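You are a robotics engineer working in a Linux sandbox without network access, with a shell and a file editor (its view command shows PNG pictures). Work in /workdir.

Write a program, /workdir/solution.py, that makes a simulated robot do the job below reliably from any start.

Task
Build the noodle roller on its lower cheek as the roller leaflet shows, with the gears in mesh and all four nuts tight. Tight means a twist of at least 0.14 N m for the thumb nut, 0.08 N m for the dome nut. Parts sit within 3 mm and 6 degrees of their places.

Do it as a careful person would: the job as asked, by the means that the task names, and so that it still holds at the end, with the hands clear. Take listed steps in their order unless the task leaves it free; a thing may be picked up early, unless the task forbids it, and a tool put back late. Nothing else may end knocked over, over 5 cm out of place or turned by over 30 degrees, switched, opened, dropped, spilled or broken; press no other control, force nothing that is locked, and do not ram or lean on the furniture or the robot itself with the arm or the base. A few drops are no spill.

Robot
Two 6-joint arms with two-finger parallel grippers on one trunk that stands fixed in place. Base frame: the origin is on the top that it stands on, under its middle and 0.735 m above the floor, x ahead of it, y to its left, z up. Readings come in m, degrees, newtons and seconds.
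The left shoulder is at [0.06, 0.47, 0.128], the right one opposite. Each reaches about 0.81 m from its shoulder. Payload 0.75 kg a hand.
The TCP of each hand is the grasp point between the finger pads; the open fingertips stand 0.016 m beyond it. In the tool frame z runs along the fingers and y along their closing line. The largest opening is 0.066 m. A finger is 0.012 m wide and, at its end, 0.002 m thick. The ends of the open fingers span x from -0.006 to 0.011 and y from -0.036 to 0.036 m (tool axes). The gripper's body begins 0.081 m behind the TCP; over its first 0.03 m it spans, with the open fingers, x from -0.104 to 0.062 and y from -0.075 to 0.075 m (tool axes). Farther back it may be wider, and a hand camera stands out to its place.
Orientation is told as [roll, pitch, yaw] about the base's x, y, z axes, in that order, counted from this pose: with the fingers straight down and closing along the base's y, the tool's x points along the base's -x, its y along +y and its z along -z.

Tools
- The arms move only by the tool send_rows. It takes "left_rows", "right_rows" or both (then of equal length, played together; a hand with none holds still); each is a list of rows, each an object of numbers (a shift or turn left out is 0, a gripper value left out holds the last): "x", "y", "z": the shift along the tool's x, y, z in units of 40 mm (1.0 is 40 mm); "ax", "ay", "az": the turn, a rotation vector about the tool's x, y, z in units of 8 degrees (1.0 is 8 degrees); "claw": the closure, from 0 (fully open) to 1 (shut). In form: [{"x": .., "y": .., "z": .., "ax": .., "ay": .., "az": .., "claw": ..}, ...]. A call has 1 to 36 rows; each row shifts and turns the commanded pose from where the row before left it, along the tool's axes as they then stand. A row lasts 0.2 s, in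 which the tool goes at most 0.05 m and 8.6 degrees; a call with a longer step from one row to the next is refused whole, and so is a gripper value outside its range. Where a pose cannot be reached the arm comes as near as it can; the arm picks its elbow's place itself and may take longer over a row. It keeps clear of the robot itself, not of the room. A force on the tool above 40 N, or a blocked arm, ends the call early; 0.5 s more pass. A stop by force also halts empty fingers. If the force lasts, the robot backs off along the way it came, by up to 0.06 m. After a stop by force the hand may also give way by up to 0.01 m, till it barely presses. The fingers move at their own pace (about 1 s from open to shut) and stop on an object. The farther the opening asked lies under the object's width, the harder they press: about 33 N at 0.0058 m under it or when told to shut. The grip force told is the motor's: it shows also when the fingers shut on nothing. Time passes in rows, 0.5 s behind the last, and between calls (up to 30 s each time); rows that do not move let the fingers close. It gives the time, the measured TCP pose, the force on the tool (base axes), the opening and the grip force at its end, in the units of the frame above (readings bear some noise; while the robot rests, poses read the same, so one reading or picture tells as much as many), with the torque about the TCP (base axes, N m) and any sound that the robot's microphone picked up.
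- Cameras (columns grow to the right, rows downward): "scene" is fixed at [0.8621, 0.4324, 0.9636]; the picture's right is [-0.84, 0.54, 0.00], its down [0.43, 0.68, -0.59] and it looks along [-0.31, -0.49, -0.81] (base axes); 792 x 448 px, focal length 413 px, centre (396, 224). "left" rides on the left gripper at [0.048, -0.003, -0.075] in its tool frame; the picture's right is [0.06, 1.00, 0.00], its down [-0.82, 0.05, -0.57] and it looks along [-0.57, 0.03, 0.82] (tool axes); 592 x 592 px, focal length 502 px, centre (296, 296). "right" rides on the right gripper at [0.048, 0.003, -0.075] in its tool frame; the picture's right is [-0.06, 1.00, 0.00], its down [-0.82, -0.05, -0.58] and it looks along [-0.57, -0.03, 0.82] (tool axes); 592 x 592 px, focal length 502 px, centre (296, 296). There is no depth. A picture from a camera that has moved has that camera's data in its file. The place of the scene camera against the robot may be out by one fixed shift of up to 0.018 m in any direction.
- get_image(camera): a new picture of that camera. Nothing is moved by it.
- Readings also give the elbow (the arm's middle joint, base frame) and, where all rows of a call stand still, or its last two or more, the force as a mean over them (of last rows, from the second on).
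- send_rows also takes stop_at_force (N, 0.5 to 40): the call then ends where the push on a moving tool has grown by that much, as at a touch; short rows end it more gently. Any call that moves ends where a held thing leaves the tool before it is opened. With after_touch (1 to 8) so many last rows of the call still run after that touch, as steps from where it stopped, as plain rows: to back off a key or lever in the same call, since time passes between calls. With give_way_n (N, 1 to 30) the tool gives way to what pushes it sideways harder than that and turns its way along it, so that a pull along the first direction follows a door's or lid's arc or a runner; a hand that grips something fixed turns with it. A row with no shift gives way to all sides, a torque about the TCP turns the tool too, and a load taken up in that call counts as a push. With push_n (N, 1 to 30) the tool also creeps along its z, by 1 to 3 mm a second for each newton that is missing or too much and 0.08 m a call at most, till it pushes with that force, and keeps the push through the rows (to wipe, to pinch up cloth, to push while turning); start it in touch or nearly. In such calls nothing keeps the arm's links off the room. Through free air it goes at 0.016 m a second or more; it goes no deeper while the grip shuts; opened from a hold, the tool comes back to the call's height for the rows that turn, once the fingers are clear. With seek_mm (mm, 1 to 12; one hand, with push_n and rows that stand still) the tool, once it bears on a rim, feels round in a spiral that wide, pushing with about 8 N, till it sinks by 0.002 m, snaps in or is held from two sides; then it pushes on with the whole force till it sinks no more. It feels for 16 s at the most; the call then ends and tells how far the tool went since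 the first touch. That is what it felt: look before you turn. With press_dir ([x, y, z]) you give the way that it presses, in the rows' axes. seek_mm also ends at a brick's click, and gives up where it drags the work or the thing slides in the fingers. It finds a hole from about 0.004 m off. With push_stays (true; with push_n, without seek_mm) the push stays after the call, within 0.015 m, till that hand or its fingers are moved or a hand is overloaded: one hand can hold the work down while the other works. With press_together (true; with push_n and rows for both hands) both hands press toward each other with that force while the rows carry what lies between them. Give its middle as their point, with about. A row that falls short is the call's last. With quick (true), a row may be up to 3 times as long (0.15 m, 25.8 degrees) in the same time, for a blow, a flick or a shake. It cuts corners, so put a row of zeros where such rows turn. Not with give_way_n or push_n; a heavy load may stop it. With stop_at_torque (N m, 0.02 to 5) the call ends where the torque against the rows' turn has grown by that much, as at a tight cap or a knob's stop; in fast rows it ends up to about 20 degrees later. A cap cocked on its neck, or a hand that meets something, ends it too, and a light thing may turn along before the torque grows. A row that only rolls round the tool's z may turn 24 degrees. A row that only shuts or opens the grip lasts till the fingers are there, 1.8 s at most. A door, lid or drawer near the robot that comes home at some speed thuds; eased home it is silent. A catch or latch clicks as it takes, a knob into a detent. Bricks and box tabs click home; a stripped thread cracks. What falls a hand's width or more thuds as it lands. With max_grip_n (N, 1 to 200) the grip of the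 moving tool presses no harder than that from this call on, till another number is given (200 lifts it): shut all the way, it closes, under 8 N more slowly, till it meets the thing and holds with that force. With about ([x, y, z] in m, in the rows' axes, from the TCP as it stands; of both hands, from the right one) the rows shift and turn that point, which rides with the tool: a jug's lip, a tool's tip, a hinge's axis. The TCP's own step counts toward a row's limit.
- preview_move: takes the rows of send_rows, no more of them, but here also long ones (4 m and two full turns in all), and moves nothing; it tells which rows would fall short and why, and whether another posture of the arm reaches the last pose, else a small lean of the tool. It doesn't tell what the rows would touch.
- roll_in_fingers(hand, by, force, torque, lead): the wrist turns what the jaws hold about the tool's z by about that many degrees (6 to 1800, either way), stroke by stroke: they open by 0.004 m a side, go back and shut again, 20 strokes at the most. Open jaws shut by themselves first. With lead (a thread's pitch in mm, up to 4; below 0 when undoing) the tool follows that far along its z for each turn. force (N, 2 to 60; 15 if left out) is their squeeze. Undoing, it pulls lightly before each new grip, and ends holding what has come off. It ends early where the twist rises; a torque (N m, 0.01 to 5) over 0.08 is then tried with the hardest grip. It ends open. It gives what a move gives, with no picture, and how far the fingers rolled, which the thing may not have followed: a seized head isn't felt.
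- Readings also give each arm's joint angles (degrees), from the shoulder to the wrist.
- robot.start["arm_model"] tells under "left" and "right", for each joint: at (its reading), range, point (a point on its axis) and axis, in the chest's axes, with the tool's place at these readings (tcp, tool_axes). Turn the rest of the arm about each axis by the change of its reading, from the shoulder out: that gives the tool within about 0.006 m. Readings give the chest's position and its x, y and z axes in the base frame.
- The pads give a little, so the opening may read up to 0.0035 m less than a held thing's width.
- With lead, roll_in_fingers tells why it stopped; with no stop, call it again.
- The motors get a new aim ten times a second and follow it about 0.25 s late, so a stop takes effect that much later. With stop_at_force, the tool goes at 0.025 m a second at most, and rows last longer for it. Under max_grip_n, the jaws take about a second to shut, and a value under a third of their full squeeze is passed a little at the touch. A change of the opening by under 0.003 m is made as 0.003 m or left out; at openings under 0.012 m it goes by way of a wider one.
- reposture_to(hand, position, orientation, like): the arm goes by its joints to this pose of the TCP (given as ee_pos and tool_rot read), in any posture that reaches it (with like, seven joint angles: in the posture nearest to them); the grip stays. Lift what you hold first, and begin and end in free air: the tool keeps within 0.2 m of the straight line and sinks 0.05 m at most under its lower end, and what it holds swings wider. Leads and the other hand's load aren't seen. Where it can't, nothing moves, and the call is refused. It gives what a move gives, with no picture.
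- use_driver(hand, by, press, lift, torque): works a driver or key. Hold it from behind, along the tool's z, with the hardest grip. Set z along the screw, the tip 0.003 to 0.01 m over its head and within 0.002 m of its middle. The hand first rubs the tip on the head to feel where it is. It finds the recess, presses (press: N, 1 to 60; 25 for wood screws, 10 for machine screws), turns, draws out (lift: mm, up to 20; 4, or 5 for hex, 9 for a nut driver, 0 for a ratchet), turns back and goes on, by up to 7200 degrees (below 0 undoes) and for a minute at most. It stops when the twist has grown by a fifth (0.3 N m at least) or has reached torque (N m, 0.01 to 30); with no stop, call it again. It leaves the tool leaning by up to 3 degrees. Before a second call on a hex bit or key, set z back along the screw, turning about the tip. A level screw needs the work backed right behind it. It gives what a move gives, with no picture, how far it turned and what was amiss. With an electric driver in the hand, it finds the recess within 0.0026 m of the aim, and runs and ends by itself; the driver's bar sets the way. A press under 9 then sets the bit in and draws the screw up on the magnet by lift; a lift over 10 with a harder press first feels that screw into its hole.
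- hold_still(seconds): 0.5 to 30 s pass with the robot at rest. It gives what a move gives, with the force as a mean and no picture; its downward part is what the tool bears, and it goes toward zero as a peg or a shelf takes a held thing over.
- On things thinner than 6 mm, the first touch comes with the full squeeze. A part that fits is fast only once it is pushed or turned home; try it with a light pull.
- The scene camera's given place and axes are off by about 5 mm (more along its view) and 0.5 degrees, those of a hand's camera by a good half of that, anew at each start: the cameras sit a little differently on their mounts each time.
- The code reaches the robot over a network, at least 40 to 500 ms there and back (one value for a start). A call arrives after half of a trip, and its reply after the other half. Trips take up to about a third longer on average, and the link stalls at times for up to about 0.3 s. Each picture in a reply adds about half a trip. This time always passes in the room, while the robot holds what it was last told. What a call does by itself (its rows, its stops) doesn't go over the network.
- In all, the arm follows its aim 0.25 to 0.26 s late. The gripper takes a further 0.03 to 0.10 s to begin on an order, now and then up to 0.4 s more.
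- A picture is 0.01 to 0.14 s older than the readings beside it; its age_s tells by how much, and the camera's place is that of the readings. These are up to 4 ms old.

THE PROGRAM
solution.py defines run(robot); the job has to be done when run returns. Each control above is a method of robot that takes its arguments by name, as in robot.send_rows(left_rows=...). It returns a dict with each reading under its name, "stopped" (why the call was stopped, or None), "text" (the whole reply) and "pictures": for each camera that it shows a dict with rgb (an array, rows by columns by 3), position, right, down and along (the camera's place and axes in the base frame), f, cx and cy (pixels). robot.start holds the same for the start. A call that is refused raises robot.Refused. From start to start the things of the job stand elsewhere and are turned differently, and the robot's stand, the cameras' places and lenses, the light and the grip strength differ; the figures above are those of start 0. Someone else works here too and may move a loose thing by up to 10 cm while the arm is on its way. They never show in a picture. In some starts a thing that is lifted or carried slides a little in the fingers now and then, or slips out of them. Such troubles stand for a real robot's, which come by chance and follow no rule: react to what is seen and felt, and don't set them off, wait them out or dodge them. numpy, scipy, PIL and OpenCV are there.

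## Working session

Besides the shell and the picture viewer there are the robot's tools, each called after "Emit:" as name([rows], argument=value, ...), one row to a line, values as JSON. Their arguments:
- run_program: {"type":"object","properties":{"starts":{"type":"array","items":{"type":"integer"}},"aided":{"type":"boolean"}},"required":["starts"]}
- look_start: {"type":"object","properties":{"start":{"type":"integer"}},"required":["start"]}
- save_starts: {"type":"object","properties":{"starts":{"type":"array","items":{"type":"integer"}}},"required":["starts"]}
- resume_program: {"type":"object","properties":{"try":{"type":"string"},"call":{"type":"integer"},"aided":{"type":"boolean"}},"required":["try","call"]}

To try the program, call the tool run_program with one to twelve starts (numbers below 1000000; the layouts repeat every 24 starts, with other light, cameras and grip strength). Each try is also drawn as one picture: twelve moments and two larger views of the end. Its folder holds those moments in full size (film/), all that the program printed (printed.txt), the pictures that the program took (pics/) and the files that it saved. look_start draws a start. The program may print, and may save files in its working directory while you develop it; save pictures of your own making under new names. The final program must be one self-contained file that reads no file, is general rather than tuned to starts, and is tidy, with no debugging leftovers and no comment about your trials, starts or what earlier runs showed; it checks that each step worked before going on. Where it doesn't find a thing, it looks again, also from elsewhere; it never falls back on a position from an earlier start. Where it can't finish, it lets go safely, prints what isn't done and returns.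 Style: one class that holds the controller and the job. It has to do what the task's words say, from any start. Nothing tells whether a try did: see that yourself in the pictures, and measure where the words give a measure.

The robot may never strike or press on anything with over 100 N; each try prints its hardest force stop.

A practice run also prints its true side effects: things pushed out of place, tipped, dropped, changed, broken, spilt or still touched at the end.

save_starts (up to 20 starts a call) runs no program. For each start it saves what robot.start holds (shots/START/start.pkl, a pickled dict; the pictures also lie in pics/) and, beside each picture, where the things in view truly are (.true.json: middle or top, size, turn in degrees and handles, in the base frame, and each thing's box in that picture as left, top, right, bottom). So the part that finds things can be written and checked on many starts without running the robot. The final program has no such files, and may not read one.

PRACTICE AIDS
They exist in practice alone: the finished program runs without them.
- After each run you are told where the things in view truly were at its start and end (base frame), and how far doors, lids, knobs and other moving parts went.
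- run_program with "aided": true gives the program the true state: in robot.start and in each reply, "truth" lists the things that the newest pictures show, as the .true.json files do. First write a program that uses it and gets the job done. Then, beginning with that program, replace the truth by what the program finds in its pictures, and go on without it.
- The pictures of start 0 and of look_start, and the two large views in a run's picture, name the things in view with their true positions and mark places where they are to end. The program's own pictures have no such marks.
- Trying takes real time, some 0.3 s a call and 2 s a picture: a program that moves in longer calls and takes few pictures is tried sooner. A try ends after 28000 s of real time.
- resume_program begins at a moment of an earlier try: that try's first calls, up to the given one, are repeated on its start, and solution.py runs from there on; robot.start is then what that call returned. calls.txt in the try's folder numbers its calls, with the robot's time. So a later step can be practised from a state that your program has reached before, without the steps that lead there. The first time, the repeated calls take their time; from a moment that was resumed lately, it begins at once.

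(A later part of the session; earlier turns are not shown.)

```bash
cd /workdir && ls -la . src dev exp tmp runs | head -120 && wc -l src/*.py
```

```text
.:
total 96
drwxr-xr-x 11 agent agent  4096 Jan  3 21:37 .
drwxr-xr-x 22 root  root   4096 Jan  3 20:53 ..
drwxr-xr-x  2 agent agent  4096 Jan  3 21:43 __pycache__
drwxr-xr-x  2 agent agent  4096 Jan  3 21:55 dev
drwxr-xr-x  2 agent agent  4096 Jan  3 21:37 exp
drwxr-xr-x  2 agent agent  4096 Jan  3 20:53 pics
drwxr-xr-x 26 agent agent  4096 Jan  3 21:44 runs
drwxr-xr-x 26 agent agent  4096 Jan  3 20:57 shots
-rw-r--r--  1 agent agent 46553 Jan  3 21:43 solution.py
drwxr-xr-x  2 agent agent  4096 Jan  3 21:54 src
drwxr-xr-x  3 agent agent  4096 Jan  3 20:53 start0
drwxr-xr-x  2 agent agent  4096 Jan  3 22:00 tmp

dev:
total 64
drwxr-xr-x  2 agent agent 4096 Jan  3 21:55 .
drwxr-xr-x 11 agent agent 4096 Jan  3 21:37 ..
-rw-r--r--  1 agent agent 4957 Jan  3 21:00 base0.py
-rwxr-xr-x  1 agent agent  300 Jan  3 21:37 build.sh
-rw-r--r--  1 agent agent 3250 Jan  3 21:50 bundle.py
-rw-r--r--  1 agent agent 5348 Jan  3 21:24 cal0.py
-rw-r--r--  1 agent agent 2319 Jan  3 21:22 cal1.py
-rw-r--r--  1 agent agent 6217 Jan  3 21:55 dims.py
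-rw-r--r--  1 agent agent 2133 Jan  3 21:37 hooks.py
-rw-r--r--  1 agent agent 4252 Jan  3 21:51 lib.py
-rwxr-xr-x  1 agent agent  833 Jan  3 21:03 mont.py
-rw-r--r--  1 agent agent  637 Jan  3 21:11 u.py

exp:
total 12
drwxr-xr-x  2 agent agent 4096 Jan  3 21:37 .
drwxr-xr-x 11 agent agent 4096 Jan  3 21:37 ..
-rw-r--r--  1 agent agent 1476 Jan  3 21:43 survey.py

runs:
total 104
drwxr-xr-x 26 agent agent 4096 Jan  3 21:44 .
drwxr-xr-x 11 agent agent 4096 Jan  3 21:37 ..
drwxr-xr-x  2 agent agent 4096 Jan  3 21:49 002_start1
drwxr-xr-x  2 agent agent 4096 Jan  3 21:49 004_start0
drwxr-xr-x  2 agent agent 4096 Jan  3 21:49 005_start0
drwxr-xr-x  2 agent agent 4096 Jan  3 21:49 006_start2
drwxr-xr-x  2 agent agent 4096 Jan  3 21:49 006_start3
drwxr-xr-x  2 agent agent 4096 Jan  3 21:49 006_start4
drwxr-xr-x  2 agent agent 4096 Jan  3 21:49 007_start2
drwxr-xr-x  2 agent agent 4096 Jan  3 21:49 008_start2
drwxr-xr-x  2 agent agent 4096 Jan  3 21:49 008_start3
drwxr-xr-x  2 agent agent 4096 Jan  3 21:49 008_start4
drwxr-xr-x  4 agent agent 4096 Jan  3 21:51 009_start0
drwxr-xr-x  4 agent agent 4096 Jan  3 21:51 009_start5
drwxr-xr-x  4 agent agent 4096 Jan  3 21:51 010_start1
drwxr-xr-x  4 agent agent 4096 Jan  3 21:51 010_start10
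drwxr-xr-x  4 agent agent 4096 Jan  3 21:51 010_start11
drwxr-xr-x  4 agent agent 4096 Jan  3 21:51 010_start15
drwxr-xr-x  4 agent agent 4096 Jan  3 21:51 010_start19
drwxr-xr-x  4 agent agent 4096 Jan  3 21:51 010_start2
drwxr-xr-x  4 agent agent 4096 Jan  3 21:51 010_start21
drwxr-xr-x  4 agent agent 4096 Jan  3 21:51 010_start22
drwxr-xr-x  4 agent agent 4096 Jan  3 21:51 010_start23
drwxr-xr-x  4 agent agent 4096 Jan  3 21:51 010_start3
drwxr-xr-x  4 agent agent 4096 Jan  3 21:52 010_start4
drwxr-xr-x  4 agent agent 4096 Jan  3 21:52 010_start7

src:
total 68
drwxr-xr-x  2 agent agent  4096 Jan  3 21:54 .
drwxr-xr-x 11 agent agent  4096 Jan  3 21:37 ..
-rw-r--r--  1 agent agent  9993 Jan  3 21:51 a_geometry.py
-rw-r--r--  1 agent agent  7531 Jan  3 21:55 b_shapes.py
-rw-r--r--  1 agent agent 22303 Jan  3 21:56 c_vision.py
-rw-r--r--  1 agent agent 13438 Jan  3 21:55 d_control.py

tmp:
total 8028
drwxr-xr-x  2 agent agent   4096 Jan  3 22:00 .
drwxr-xr-x 11 agent agent   4096 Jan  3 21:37 ..
-rw-r--r--  1 agent agent 311810 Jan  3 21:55 a.jpg
-rw-r--r--  1 agent agent  43904 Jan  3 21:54 b.jpg
-rw-r--r--  1 agent agent 700069 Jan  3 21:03 c.jpg
-rw-r--r--  1 agent agent 202476 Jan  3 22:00 d0.jpg
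-rw-r--r--  1 agent agent 181890 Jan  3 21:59 d1.jpg
-rw-r--r--  1 agent agent   1537 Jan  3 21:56 det.py
-rw-r--r--  1 agent agent   2097 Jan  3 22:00 o0
-rw-r--r--  1 agent agent   2098 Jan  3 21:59 o1
-rw-r--r--  1 agent agent    904 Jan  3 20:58 ov.py
-rw-r--r--  1 agent agent 943692 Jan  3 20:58 ov0.jpg
-rw-r--r--  1 agent agent 942703 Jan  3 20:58 ov1.jpg
-rw-r--r--  1 agent agent 919349 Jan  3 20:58 ov2.jpg
-rw-r--r--  1 agent agent 943326 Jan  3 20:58 ov3.jpg
-rw-r--r--  1 agent agent   1228 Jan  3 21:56 t.py
-rw-r--r--  1 agent agent 513656 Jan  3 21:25 v0.png
-rw-r--r--  1 agent agent 439972 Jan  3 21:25 v1.png
-rw-r--r--  1 agent agent 480710 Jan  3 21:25 v2.png
-rw-r--r--  1 agent agent 542754 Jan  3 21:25 v3.png
-rw-r--r--  1 agent agent 494970 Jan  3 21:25 v4.png
-rw-r--r--  1 agent agent 496601 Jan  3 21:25 v5.png
  254 src/a_geometry.py
  140 src/b_shapes.py
  424 src/c_vision.py
  255 src/d_control.py
 1073 total
```

```bash
cd /workdir && cat src/a_geometry.py src/b_shapes.py
```

```text
"""Builds the noodle roller with two tilted hands, by fitting part models to the hand cameras' pictures.

Poses are 4x4 matrices in metres, angles are degrees. The working frame is the roller board's: its origin
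is on the table under the middle of the lower cheek's bush holes, and x points to the cheek's foot.
"""
from types import SimpleNamespace as Record

import cv2
import numpy as np
from scipy.optimize import least_squares
from scipy.spatial.transform import Rotation

MM = 1e-3
HANDS = ("left", "right")
SIDE = {"left": -1, "right": 1}


# ---------------------------------------------------------------- frames

def shift(x=0.0, y=0.0, z=0.0):
    x, y, z = np.broadcast_arrays(x, y, z)
    pose = np.tile(np.eye(4), x.shape + (1, 1))
    pose[..., 0, 3], pose[..., 1, 3], pose[..., 2, 3] = x, y, z
    return pose


def spin(axis, degrees):
    angle = np.radians(degrees)
    i, j = {"x": (1, 2), "y": (2, 0), "z": (0, 1)}[axis]
    pose = np.zeros(np.shape(angle) + (4, 4)) + np.eye(4)
    pose[..., i, i] = pose[..., j, j] = np.cos(angle)
    pose[..., j, i], pose[..., i, j] = np.sin(angle), -np.sin(angle)
    return pose


def frame(axes, origin):
    pose = np.eye(4)
    pose[:3, :3], pose[:3, 3] = axes, origin
    return pose


def inverse(pose):
    return np.linalg.inv(pose)


def placed(pose, points):
    return np.asarray(points) @ pose[:3, :3].T + pose[:3, 3]


def twist(change):
    """The pose that a rotation vector (radians) and a shift make."""
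    return frame(cv2.Rodrigues(np.array(change[:3], float))[0], change[3:])


def untwist(pose):
    return np.r_[Rotation.from_matrix(pose[:3, :3]).as_rotvec(), pose[:3, 3]]


def norm(vectors):
    return np.sqrt((np.asarray(vectors) ** 2).sum(-1))


def unit(vectors):
    return vectors / np.maximum(norm(vectors), 1e-12)[..., None]


def gap(a, b):
    """Distance and angle between two poses."""
    change = untwist(inverse(a) @ b)
    return norm(change[3:]), np.degrees(norm(change[:3]))


def heading(vector):
    return np.degrees(np.arctan2(vector[..., 1], vector[..., 0]))


def yaw_of(pose):
    return heading(pose[..., :3, 0])


def tilt_of(pose):
    return np.degrees(np.arccos(np.clip(pose[..., 2, 2], -1, 1)))


def wrapped(angle, period=360.0):
    return (angle + period / 2) % period - period / 2


def leaning(azimuth, lean):
    """Fingers down, swung out toward the azimuth; with a positive lean the camera is on the upper side."""
    return spin("z", azimuth) @ spin("y", 180.0 - np.asarray(lean)) @ spin("z", 180.0)


def grid(*ranges):
    return [values.ravel() for values in np.meshgrid(*ranges, indexing="ij")]


# ---------------------------------------------------------------- the arm

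UPPER_ARM, FOREARM, HAND_LENGTH, ELBOW_CROOK = 0.30587, 0.3, 0.19975, 11.226
JOINT_LOW = np.array([-110, -70, 27, -125, 16, -171])
JOINT_HIGH = np.array([110, 67, 160, 125, 122, 171])
DEAD_BAND = np.array([0.18, 0.68, 0.5, 0.15, 0.12, 0.3])
SAG = np.array([0, 95, 95, 150, 150, 0])
LEAST_MOTION = np.array([0.025, 0.025, 0.035, 0.1, 0.07, 0.2])
PARKED = np.array([0.0, -25, 95, 0, 70, 0])
FULL_OPENING = 0.0662
FINGERTIP = np.array([3.4, 0, 16.5]) * MM


def links(arm, joints):
    """Poses of the elbow, the wrist and the tool in the base frame for six joint angles."""
    q = np.moveaxis(np.asarray(joints, float), -1, 0)
    side = SIDE[arm.hand]
    elbow = shift(*arm.shoulder) @ spin("z", side * q[0]) @ spin("y", q[1] + ELBOW_CROOK) @ shift(z=UPPER_ARM)
    wrist = elbow @ spin("y", q[2] - ELBOW_CROOK) @ shift(z=FOREARM) @ spin("z", side * q[3]) @ spin("y", q[4])
    return elbow, wrist, wrist @ spin("z", side * q[5]) @ shift(z=HAND_LENGTH)


def forward(arm, joints):
    return links(arm, joints)[2]


def jacobian(arm, joints, point=(0, 0, 0)):
    """Turn (radians) and shift of a point of the tool for a degree of each joint, in the base frame."""
    elbow, wrist, tool = links(arm, joints)
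    side = SIDE[arm.hand]
    axes = np.array([(0, 0, side), elbow[:3, 1], elbow[:3, 1], side * unit(wrist[:3, 3] - elbow[:3, 3]),
                     wrist[:3, 1], side * tool[:3, 2]])
    levers = placed(tool, point) - ([arm.shoulder] * 2 + [elbow[:3, 3]] + [wrist[:3, 3]] * 3)
    return np.radians(np.c_[axes, np.cross(axes, levers)].T)


def backward(arm, pose):
    """Joint angles for tool poses in the base frame; out of reach, the elbow comes out straight."""
    side = SIDE[arm.hand]
    wrist = pose[..., :3, 3] - HAND_LENGTH * pose[..., :3, 2] - arm.shoulder
    bend = np.arccos(np.clip((norm(wrist) ** 2 - UPPER_ARM ** 2 - FOREARM ** 2) / (2 * UPPER_ARM * FOREARM), -1, 1))
    lift = np.arctan2(norm(wrist[..., :2]), wrist[..., 2])
    lift = np.degrees(lift - np.arctan2(FOREARM * np.sin(bend), UPPER_ARM + FOREARM * np.cos(bend)))
    swing, bend = heading(wrist), np.degrees(bend)
    rest = np.swapaxes(spin("z", swing) @ spin("y", lift + bend), -1, -2) @ pose
    roll = np.degrees(np.arctan2(rest[..., 2, 1], -rest[..., 2, 0]))
    return np.stack([side * swing, lift - ELBOW_CROOK, bend + ELBOW_CROOK, side * heading(rest[..., :3, 2]),
                     tilt_of(rest), side * roll], -1)


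def joint_margin(joints):
    return np.minimum(joints - JOINT_LOW, JOINT_HIGH - joints).min(-1)


def box_points(low, high, spacing=11):
    """Points over the faces of a box; all in mm."""
    ranges = [np.linspace(a, b, 2 + int((b - a) / spacing)) for a, b in zip(low, high)]
    points = np.stack(grid(*ranges), 1)
    return points[((points == low) | (points == high)).any(1)]


def finger_points():
    """Points over the finger on the +y side of shut jaws, in mm from its tip."""
    points = []
    for back in (0, 3, 6, 10, 15, 21, 28, 37, 48, 59, 69, 80):
        half = 5 + 0.22 * back + 0.0014 * back ** 2 if back < 75 else 20
        for x in np.linspace(-half, half, 3 + int(half / 7)):
            points += [(x, y, -back) for y in (0, min(1 + 0.44 * back, 23))]
    return np.array(points)


FINGER = FINGERTIP + finger_points() * MM
HAND_BODY = np.vstack([
    box_points((-16, -75, -101), (19, 75, -76)),
    box_points((19, -35, -106), (35, 35, -95)),
    box_points((-26, -30, -215), (26, 30, -101), 15),
    box_points((-68, -17, -135), (-26, 17, -108), 14),
    placed(shift(-85, 0, -105) @ spin("y", 25), box_points((-20, -27, -13), (20, 27, 13))),
    placed(shift(52.5, 0, -84) @ spin("y", -35), box_points((-8, -11, -8), (8, 11, 8))),
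]) * MM
HAND_MARGIN = np.r_[np.tile(np.clip(0.05 * (FINGERTIP[2] - FINGER[:, 2]), 0, 3 * MM), 2), [4 * MM] * len(HAND_BODY)]


def hand_points(opening):
    finger = FINGER + (0, opening / 2, 0)
    return np.vstack([finger, finger * (1, -1, 1), HAND_BODY])


# ---------------------------------------------------------------- solids

def block(low, high):
    """A box between two corners given in mm."""
    low, high = np.array(low) * MM, np.array(high) * MM
    return Record(pose=shift(*(low + high) / 2), half=(high - low) / 2, round=False)


def drum(radius, bottom, top, x=0, y=0):
    """An upright cylinder given in mm."""
    return Record(pose=shift(x * MM, y * MM, (bottom + top) * MM / 2),
                  half=np.array([radius, radius, (top - bottom) / 2]) * MM, round=True)


def solids_at(pose, solids):
    return [Record(pose=pose @ solid.pose, half=solid.half, round=solid.round) for solid in solids]


def distances(points, solid):
    local = np.abs((points - solid.pose[:3, 3]) @ solid.pose[:3, :3])
    if solid.round:
        beyond = np.stack([np.hypot(local[..., 0], local[..., 1]), local[..., 2]], -1) - solid.half[1:]
    else:
        beyond = local - solid.half
    return norm(np.maximum(beyond, 0)) + np.minimum(beyond.max(-1), 0)


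def clearance(points, margins, solids, enough=0.015):
    """The least room that balls round the points have to the table and the solids."""
    room = min(enough, (points[:, 2] - margins).min())
    if not solids:
        return room
    poses = np.array([solid.pose for solid in solids])
    extent = (np.abs(poses[:, :3, :3]) @ np.array([solid.half for solid in solids])[..., None])[..., 0]
    extent += enough + np.max(margins)
    near = ((poses[:, :3, 3] + extent > points.min(0)) & (poses[:, :3, 3] - extent < points.max(0))).all(1)
    for index in np.flatnonzero(near):
        room = min(room, (distances(points, solids[index]) - margins).min())
    return room


def hidden(points, eye, solids, skin=0.3 * MM):
    """Which points the solids hide from the eye."""
    if not solids or not len(points):
        return np.zeros(len(points), bool)
    poses = np.array([solid.pose for solid in solids])
    half = np.array([solid.half for solid in solids])[:, None] - skin
    rounded = np.array([solid.round for solid in solids])[:, None]
    start = (points - poses[:, None, :3, 3]) @ poses[:, :3, :3]
    ray = (eye - points) @ poses[:, :3, :3] + 1e-12
    first, second = (-half - start) / ray, (half - start) / ray
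    enter, leave = np.minimum(first, second).max(-1), np.maximum(first, second).min(-1)
    a = (ray[..., :2] ** 2).sum(-1)
    b = (ray[..., :2] * start[..., :2]).sum(-1)
    root = np.sqrt(np.maximum(b * b - a * ((start[..., :2] ** 2).sum(-1) - half[..., 0] ** 2), 0))
    enter = np.where(rounded, np.maximum(enter, (-b - root) / a), enter)
    leave = np.where(rounded, np.minimum(leave, (root - b) / a), leave)
    return (np.minimum(leave, 1) > np.maximum(enter, 0)).any(0)


def arm_solids(arm, joints):
    """Rough solids round an arm, in the base frame."""
    elbow, _, tool = links(arm, joints)
    half = arm.width / MM / 2
    hand = [block((-7, -half - 9, 0), (13, half + 9, 17)), block((-14, -half - 19, -25), (20, half + 19, 0)),
            block((-25, -half - 24, -76), (30, half + 24, -25)), block((-16, -75, -101), (35, 75, -76)),
            block((-106, -28, -135), (0, 28, -88)), block((35, -12, -100), (64, 12, -73)),
            block((-28, -32, -220), (28, 32, -101))]
    return solids_at(tool, hand) + solids_at(elbow @ spin("y", joints[2] - ELBOW_CROOK), [drum(40, -30, 300)])


# ---------------------------------------------------------------- the kit (mm)

def circle(radius, x=0, y=0, count=40):
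    angle = np.linspace(0, 2 * np.pi, count, endpoint=False)
    return np.c_[x + radius * np.cos(angle), y + radius * np.sin(angle)]


def rectangle(x0, x1, y0, y1):
    return np.array([(x0, y0), (x1, y0), (x1, y1), (x0, y1)], float)


def square(side):
    return rectangle(-side / 2, side / 2, -side / 2, side / 2)


def edge(a, b, face, other_face, sharp, spacing):
    """Samples of an edge: place, direction, both faces' normals, whether it is a crease, length."""
    length = norm(b - a)
    count = max(1, round(length / spacing))
    return [np.r_[(a + (b - a) * (k + 0.5) / count) * MM, unit(b - a), face, other_face, sharp, length * MM / count]
            for k in range(count)]


def loft(levels, spacing=1.6, ends=(True, True)):
    """Edges of a body through anticlockwise outlines, each given with its height."""
    rings = [np.c_[outline, np.full(len(outline), height)] for outline, height in levels]
    walls = [unit(np.cross(np.roll(low + high, -1, 0) - low - high, high - low)) for low, high in zip(rings, rings[1:])]
    up = np.tile([0.0, 0, 1], (len(rings[0]), 1))
    faces = [-up] + walls + [up]
    samples = []
    for k, ring in enumerate(rings):
        wanted = ends[0] if k == 0 else ends[1] or k < len(walls)
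        for i, corner in enumerate(ring):
            if wanted:
                below, above = faces[k][i], faces[k + 1][i]
                samples += edge(corner, ring[(i + 1) % len(ring)], below, above, below @ above < 0.5, spacing)
            if k < len(walls):
                before, after = walls[k][i - 1], walls[k][i]
                samples += edge(corner, rings[k + 1][i], before, after, before @ after < 0.1, spacing)
    return samples


def prism(outline, bottom, top, **options):
    return loft([(outline, bottom), (outline, top)], **options)


def mouth(outline, height, facing, spacing=1.6):
    """Edges of a hole's rim in a face that looks up (1) or down (-1)."""
    ring, face = np.c_[outline, np.full(len(outline), height)][::-1], (0, 0, facing)
    return [sample for a, b in zip(ring, np.roll(ring, -1, 0)) for sample in edge(a, b, face, face, True, spacing)]


def turned(profile, x=0, y=0, count=40, **options):
    """Edges of a round body, from its radii and their heights."""
    return loft([(circle(radius, x, y, count), height) for radius, height in profile], **options)


def gear_outline():
    tooth = [(11.55, -10.1), (14.85, -6), (16.7, -2.1), (16.7, 2.1), (14.85, 6), (11.55, 10.1)]
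    return np.array([(radius * np.cos(angle), radius * np.sin(angle)) for middle in range(0, 360, 30)
                     for radius, offset in tooth for angle in [np.radians(middle + offset)]])


def shape(edges, solids, period=0, middle=None):
    """A model; it looks the same again when turned about its z by the period (0: by any angle)."""
    edges = np.array(edges)
    _, spread_out = np.unique(np.round(edges[:, :3] / (5 * MM)), axis=0, return_index=True)
    middle = (edges[:, :3].min(0) + edges[:, :3].max(0)) / 2 if middle is None else np.array(middle) * MM
    return Record(edges=edges, points=edges[spread_out, :3], solids=solids, period=period, middle=middle,
                  radius=norm(edges[:, :3] - middle).max())


def roller_shape(square_top, thread_top=None):
    edges = (turned([(4.9, 0), (6, 1.1), (6, 13)], count=24) + prism(circle(14), 13, 103.4, spacing=3)
             + prism(circle(6, count=24), 103.4, 123)
             + loft([(square(7.7), 123), (square(7.7), square_top - 0.5), (square(6.8), square_top)]))
    solids = [drum(6, 1, 13), drum(14, 13, 103.4), drum(6, 103.4, 123),
              block((-3.8, -3.8, 123), (3.8, 3.8, square_top - 0.5))]
    if thread_top:
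        edges += turned([(2.85, square_top), (2.85, thread_top - 1.2), (1.7, thread_top)], count=16)
        solids.append(drum(2.85, square_top, thread_top - 0.8))
    return shape(edges, solids, 90)


BOARD_TOP = 12 * MM
RODS = [(0, 64), (0, -64), (58, 0)]
LONG_AXLE, SHORT_AXLE = AXLES = [(0, 14.6), (0, -14.6)]
CHEEK_SIDE = [(86, 46), (76, 46), (70, 21), (24, 21), (24, 72), (14, 82), (-14, 82), (-24, 72)]
CHEEK_OUTLINE = np.array(CHEEK_SIDE + [(x, -y) for x, y in CHEEK_SIDE[::-1]], float)
CHEEK_SOLIDS = [block((-24, -72, 0), (24, 72, 10)), block((-14, -82, 0), (14, 82, 10)),
                block((24, -21, 0), (76, 21, 10)), block((76, -46, 0), (86, 46, 10))]
CHEEK_EDGES = prism(CHEEK_OUTLINE, 0, 10, spacing=2.5, ends=(False, True))
BUSH_HOLES = [sample for axle in AXLES for sample in mouth(circle(9.77, *axle, 24), 10, 1)]

SHAPES = {
    "lower cheek": shape(
        CHEEK_EDGES + BUSH_HOLES, CHEEK_SOLIDS + [drum(4, 10, 132, *rod) for rod in RODS], 360),
    "upper cheek": shape(
        CHEEK_EDGES + BUSH_HOLES + [sample for rod in RODS for sample in mouth(circle(5.15, *rod, 16), 10, 1)],
        CHEEK_SOLIDS, 360, (17, 0, 5)),
    "bush": shape(
        prism(circle(12.53), 9, 16) + turned([(8, 0), (8.9, 0.9), (8.9, 9)])
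        + mouth(circle(7.1, count=24), 16, 1) + mouth(circle(6.7, count=24), 0, -1),
        [drum(12.5, 9, 16), drum(8.9, 0.7, 9)]),
    "thumb nut": shape(
        prism(circle(13.5), 4, 15) + prism(circle(8, count=24), 0, 4)
        + mouth(circle(4.35, count=16), 15, 1) + mouth(circle(4.9, count=16), 0, -1),
        [drum(13.5, 4, 15), drum(8, 0, 4)]),
    "dome nut": shape(
        turned([(10, 0), (10, 10), (8.8, 13), (6.3, 16), (2.5, 17.8)]) + mouth(circle(3.5, count=16), 0, -1),
        [drum(10, 0, 10), drum(6, 10, 16)]),
    "gear": shape(
        prism(gear_outline(), 0, 10) + mouth(square(8.35), 10, 1) + mouth(square(8.35), 0, -1),
        [drum(11.6, 0, 10)] + [solid for angle in range(0, 180, 30)
                               for solid in solids_at(spin("z", angle), [block((-15.3, -1.7, 0), (15.3, 1.7, 10))])], 90),
    "crank": shape(
        prism(circle(9.5), 0, 16) + prism(rectangle(0, 60, -5.55, 5.55), 11.6, 15.6)
        + turned([(4.6, 16), (8.1, 21), (8.1, 42), (4.6, 46.2)], 55)
        + mouth(square(8.4), 16, 1) + mouth(square(8.4), 0, -1),
        [drum(9.5, 0, 16), block((7, -5.5, 11.6), (60, 5.5, 15.6)), drum(8, 21, 42, 55), drum(4.6, 16, 46, 55)], 360),
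    "sleeve": shape(
        prism(circle(7.95, count=32), 0, 99, spacing=3) + mouth(circle(4.55, count=16), 99, 1)
        + mouth(circle(4.55, count=16), 0, -1), [drum(8, 0, 99)]),
    "short roller": roller_shape(134),
    "long roller": roller_shape(149, 159),
}
ROD_TIP = shape(turned([(3.9, -14), (3.9, -1.2), (2.7, 0)], count=24, ends=(False, True)), [drum(3.9, -14, -1.2)])
LEAFLET = shape(mouth(rectangle(-297, 0, -210, 210), 0, 1, spacing=8), [block((-297, -210, -4), (0, 210, 0))])
LEAFLET_SLOPE = 60.0
BOARD_LINE = np.array(mouth(rectangle(-65.5, 236.2, -365.7, 366.2), 11.75, 1, spacing=5))
BOARD = block((-80, -380, 0), (250, 380, 12))
FIXTURES = [BOARD, block((40, -312, 12), (80, -188, 32)), drum(4, 12, 29, 169, 275),
            block((160, 323, 12), (180, 335, 24)), block((10, 182, 12), (50, 198, 26)),
            block((10, 332, 12), (50, 348, 26)), block((101, 235, 12), (115, 295, 26)),
            *[drum(5.5, 12, 24, x, side * y) for x, y in ((91.5, 30), (-30, 50), (0, 88)) for side in (-1, 1)]]
KIT_PLACES = [("lower cheek", (0, 0, 12)), ("upper cheek", (30, 265, 26)), ("long roller", (60, -210, 14.3)),
              ("short roller", (60, -290, 14.3)), ("sleeve", (-35, -190, 12)), ("sleeve", (-35, -250, 12)),
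              ("sleeve", (-35, -310, 12))]
```

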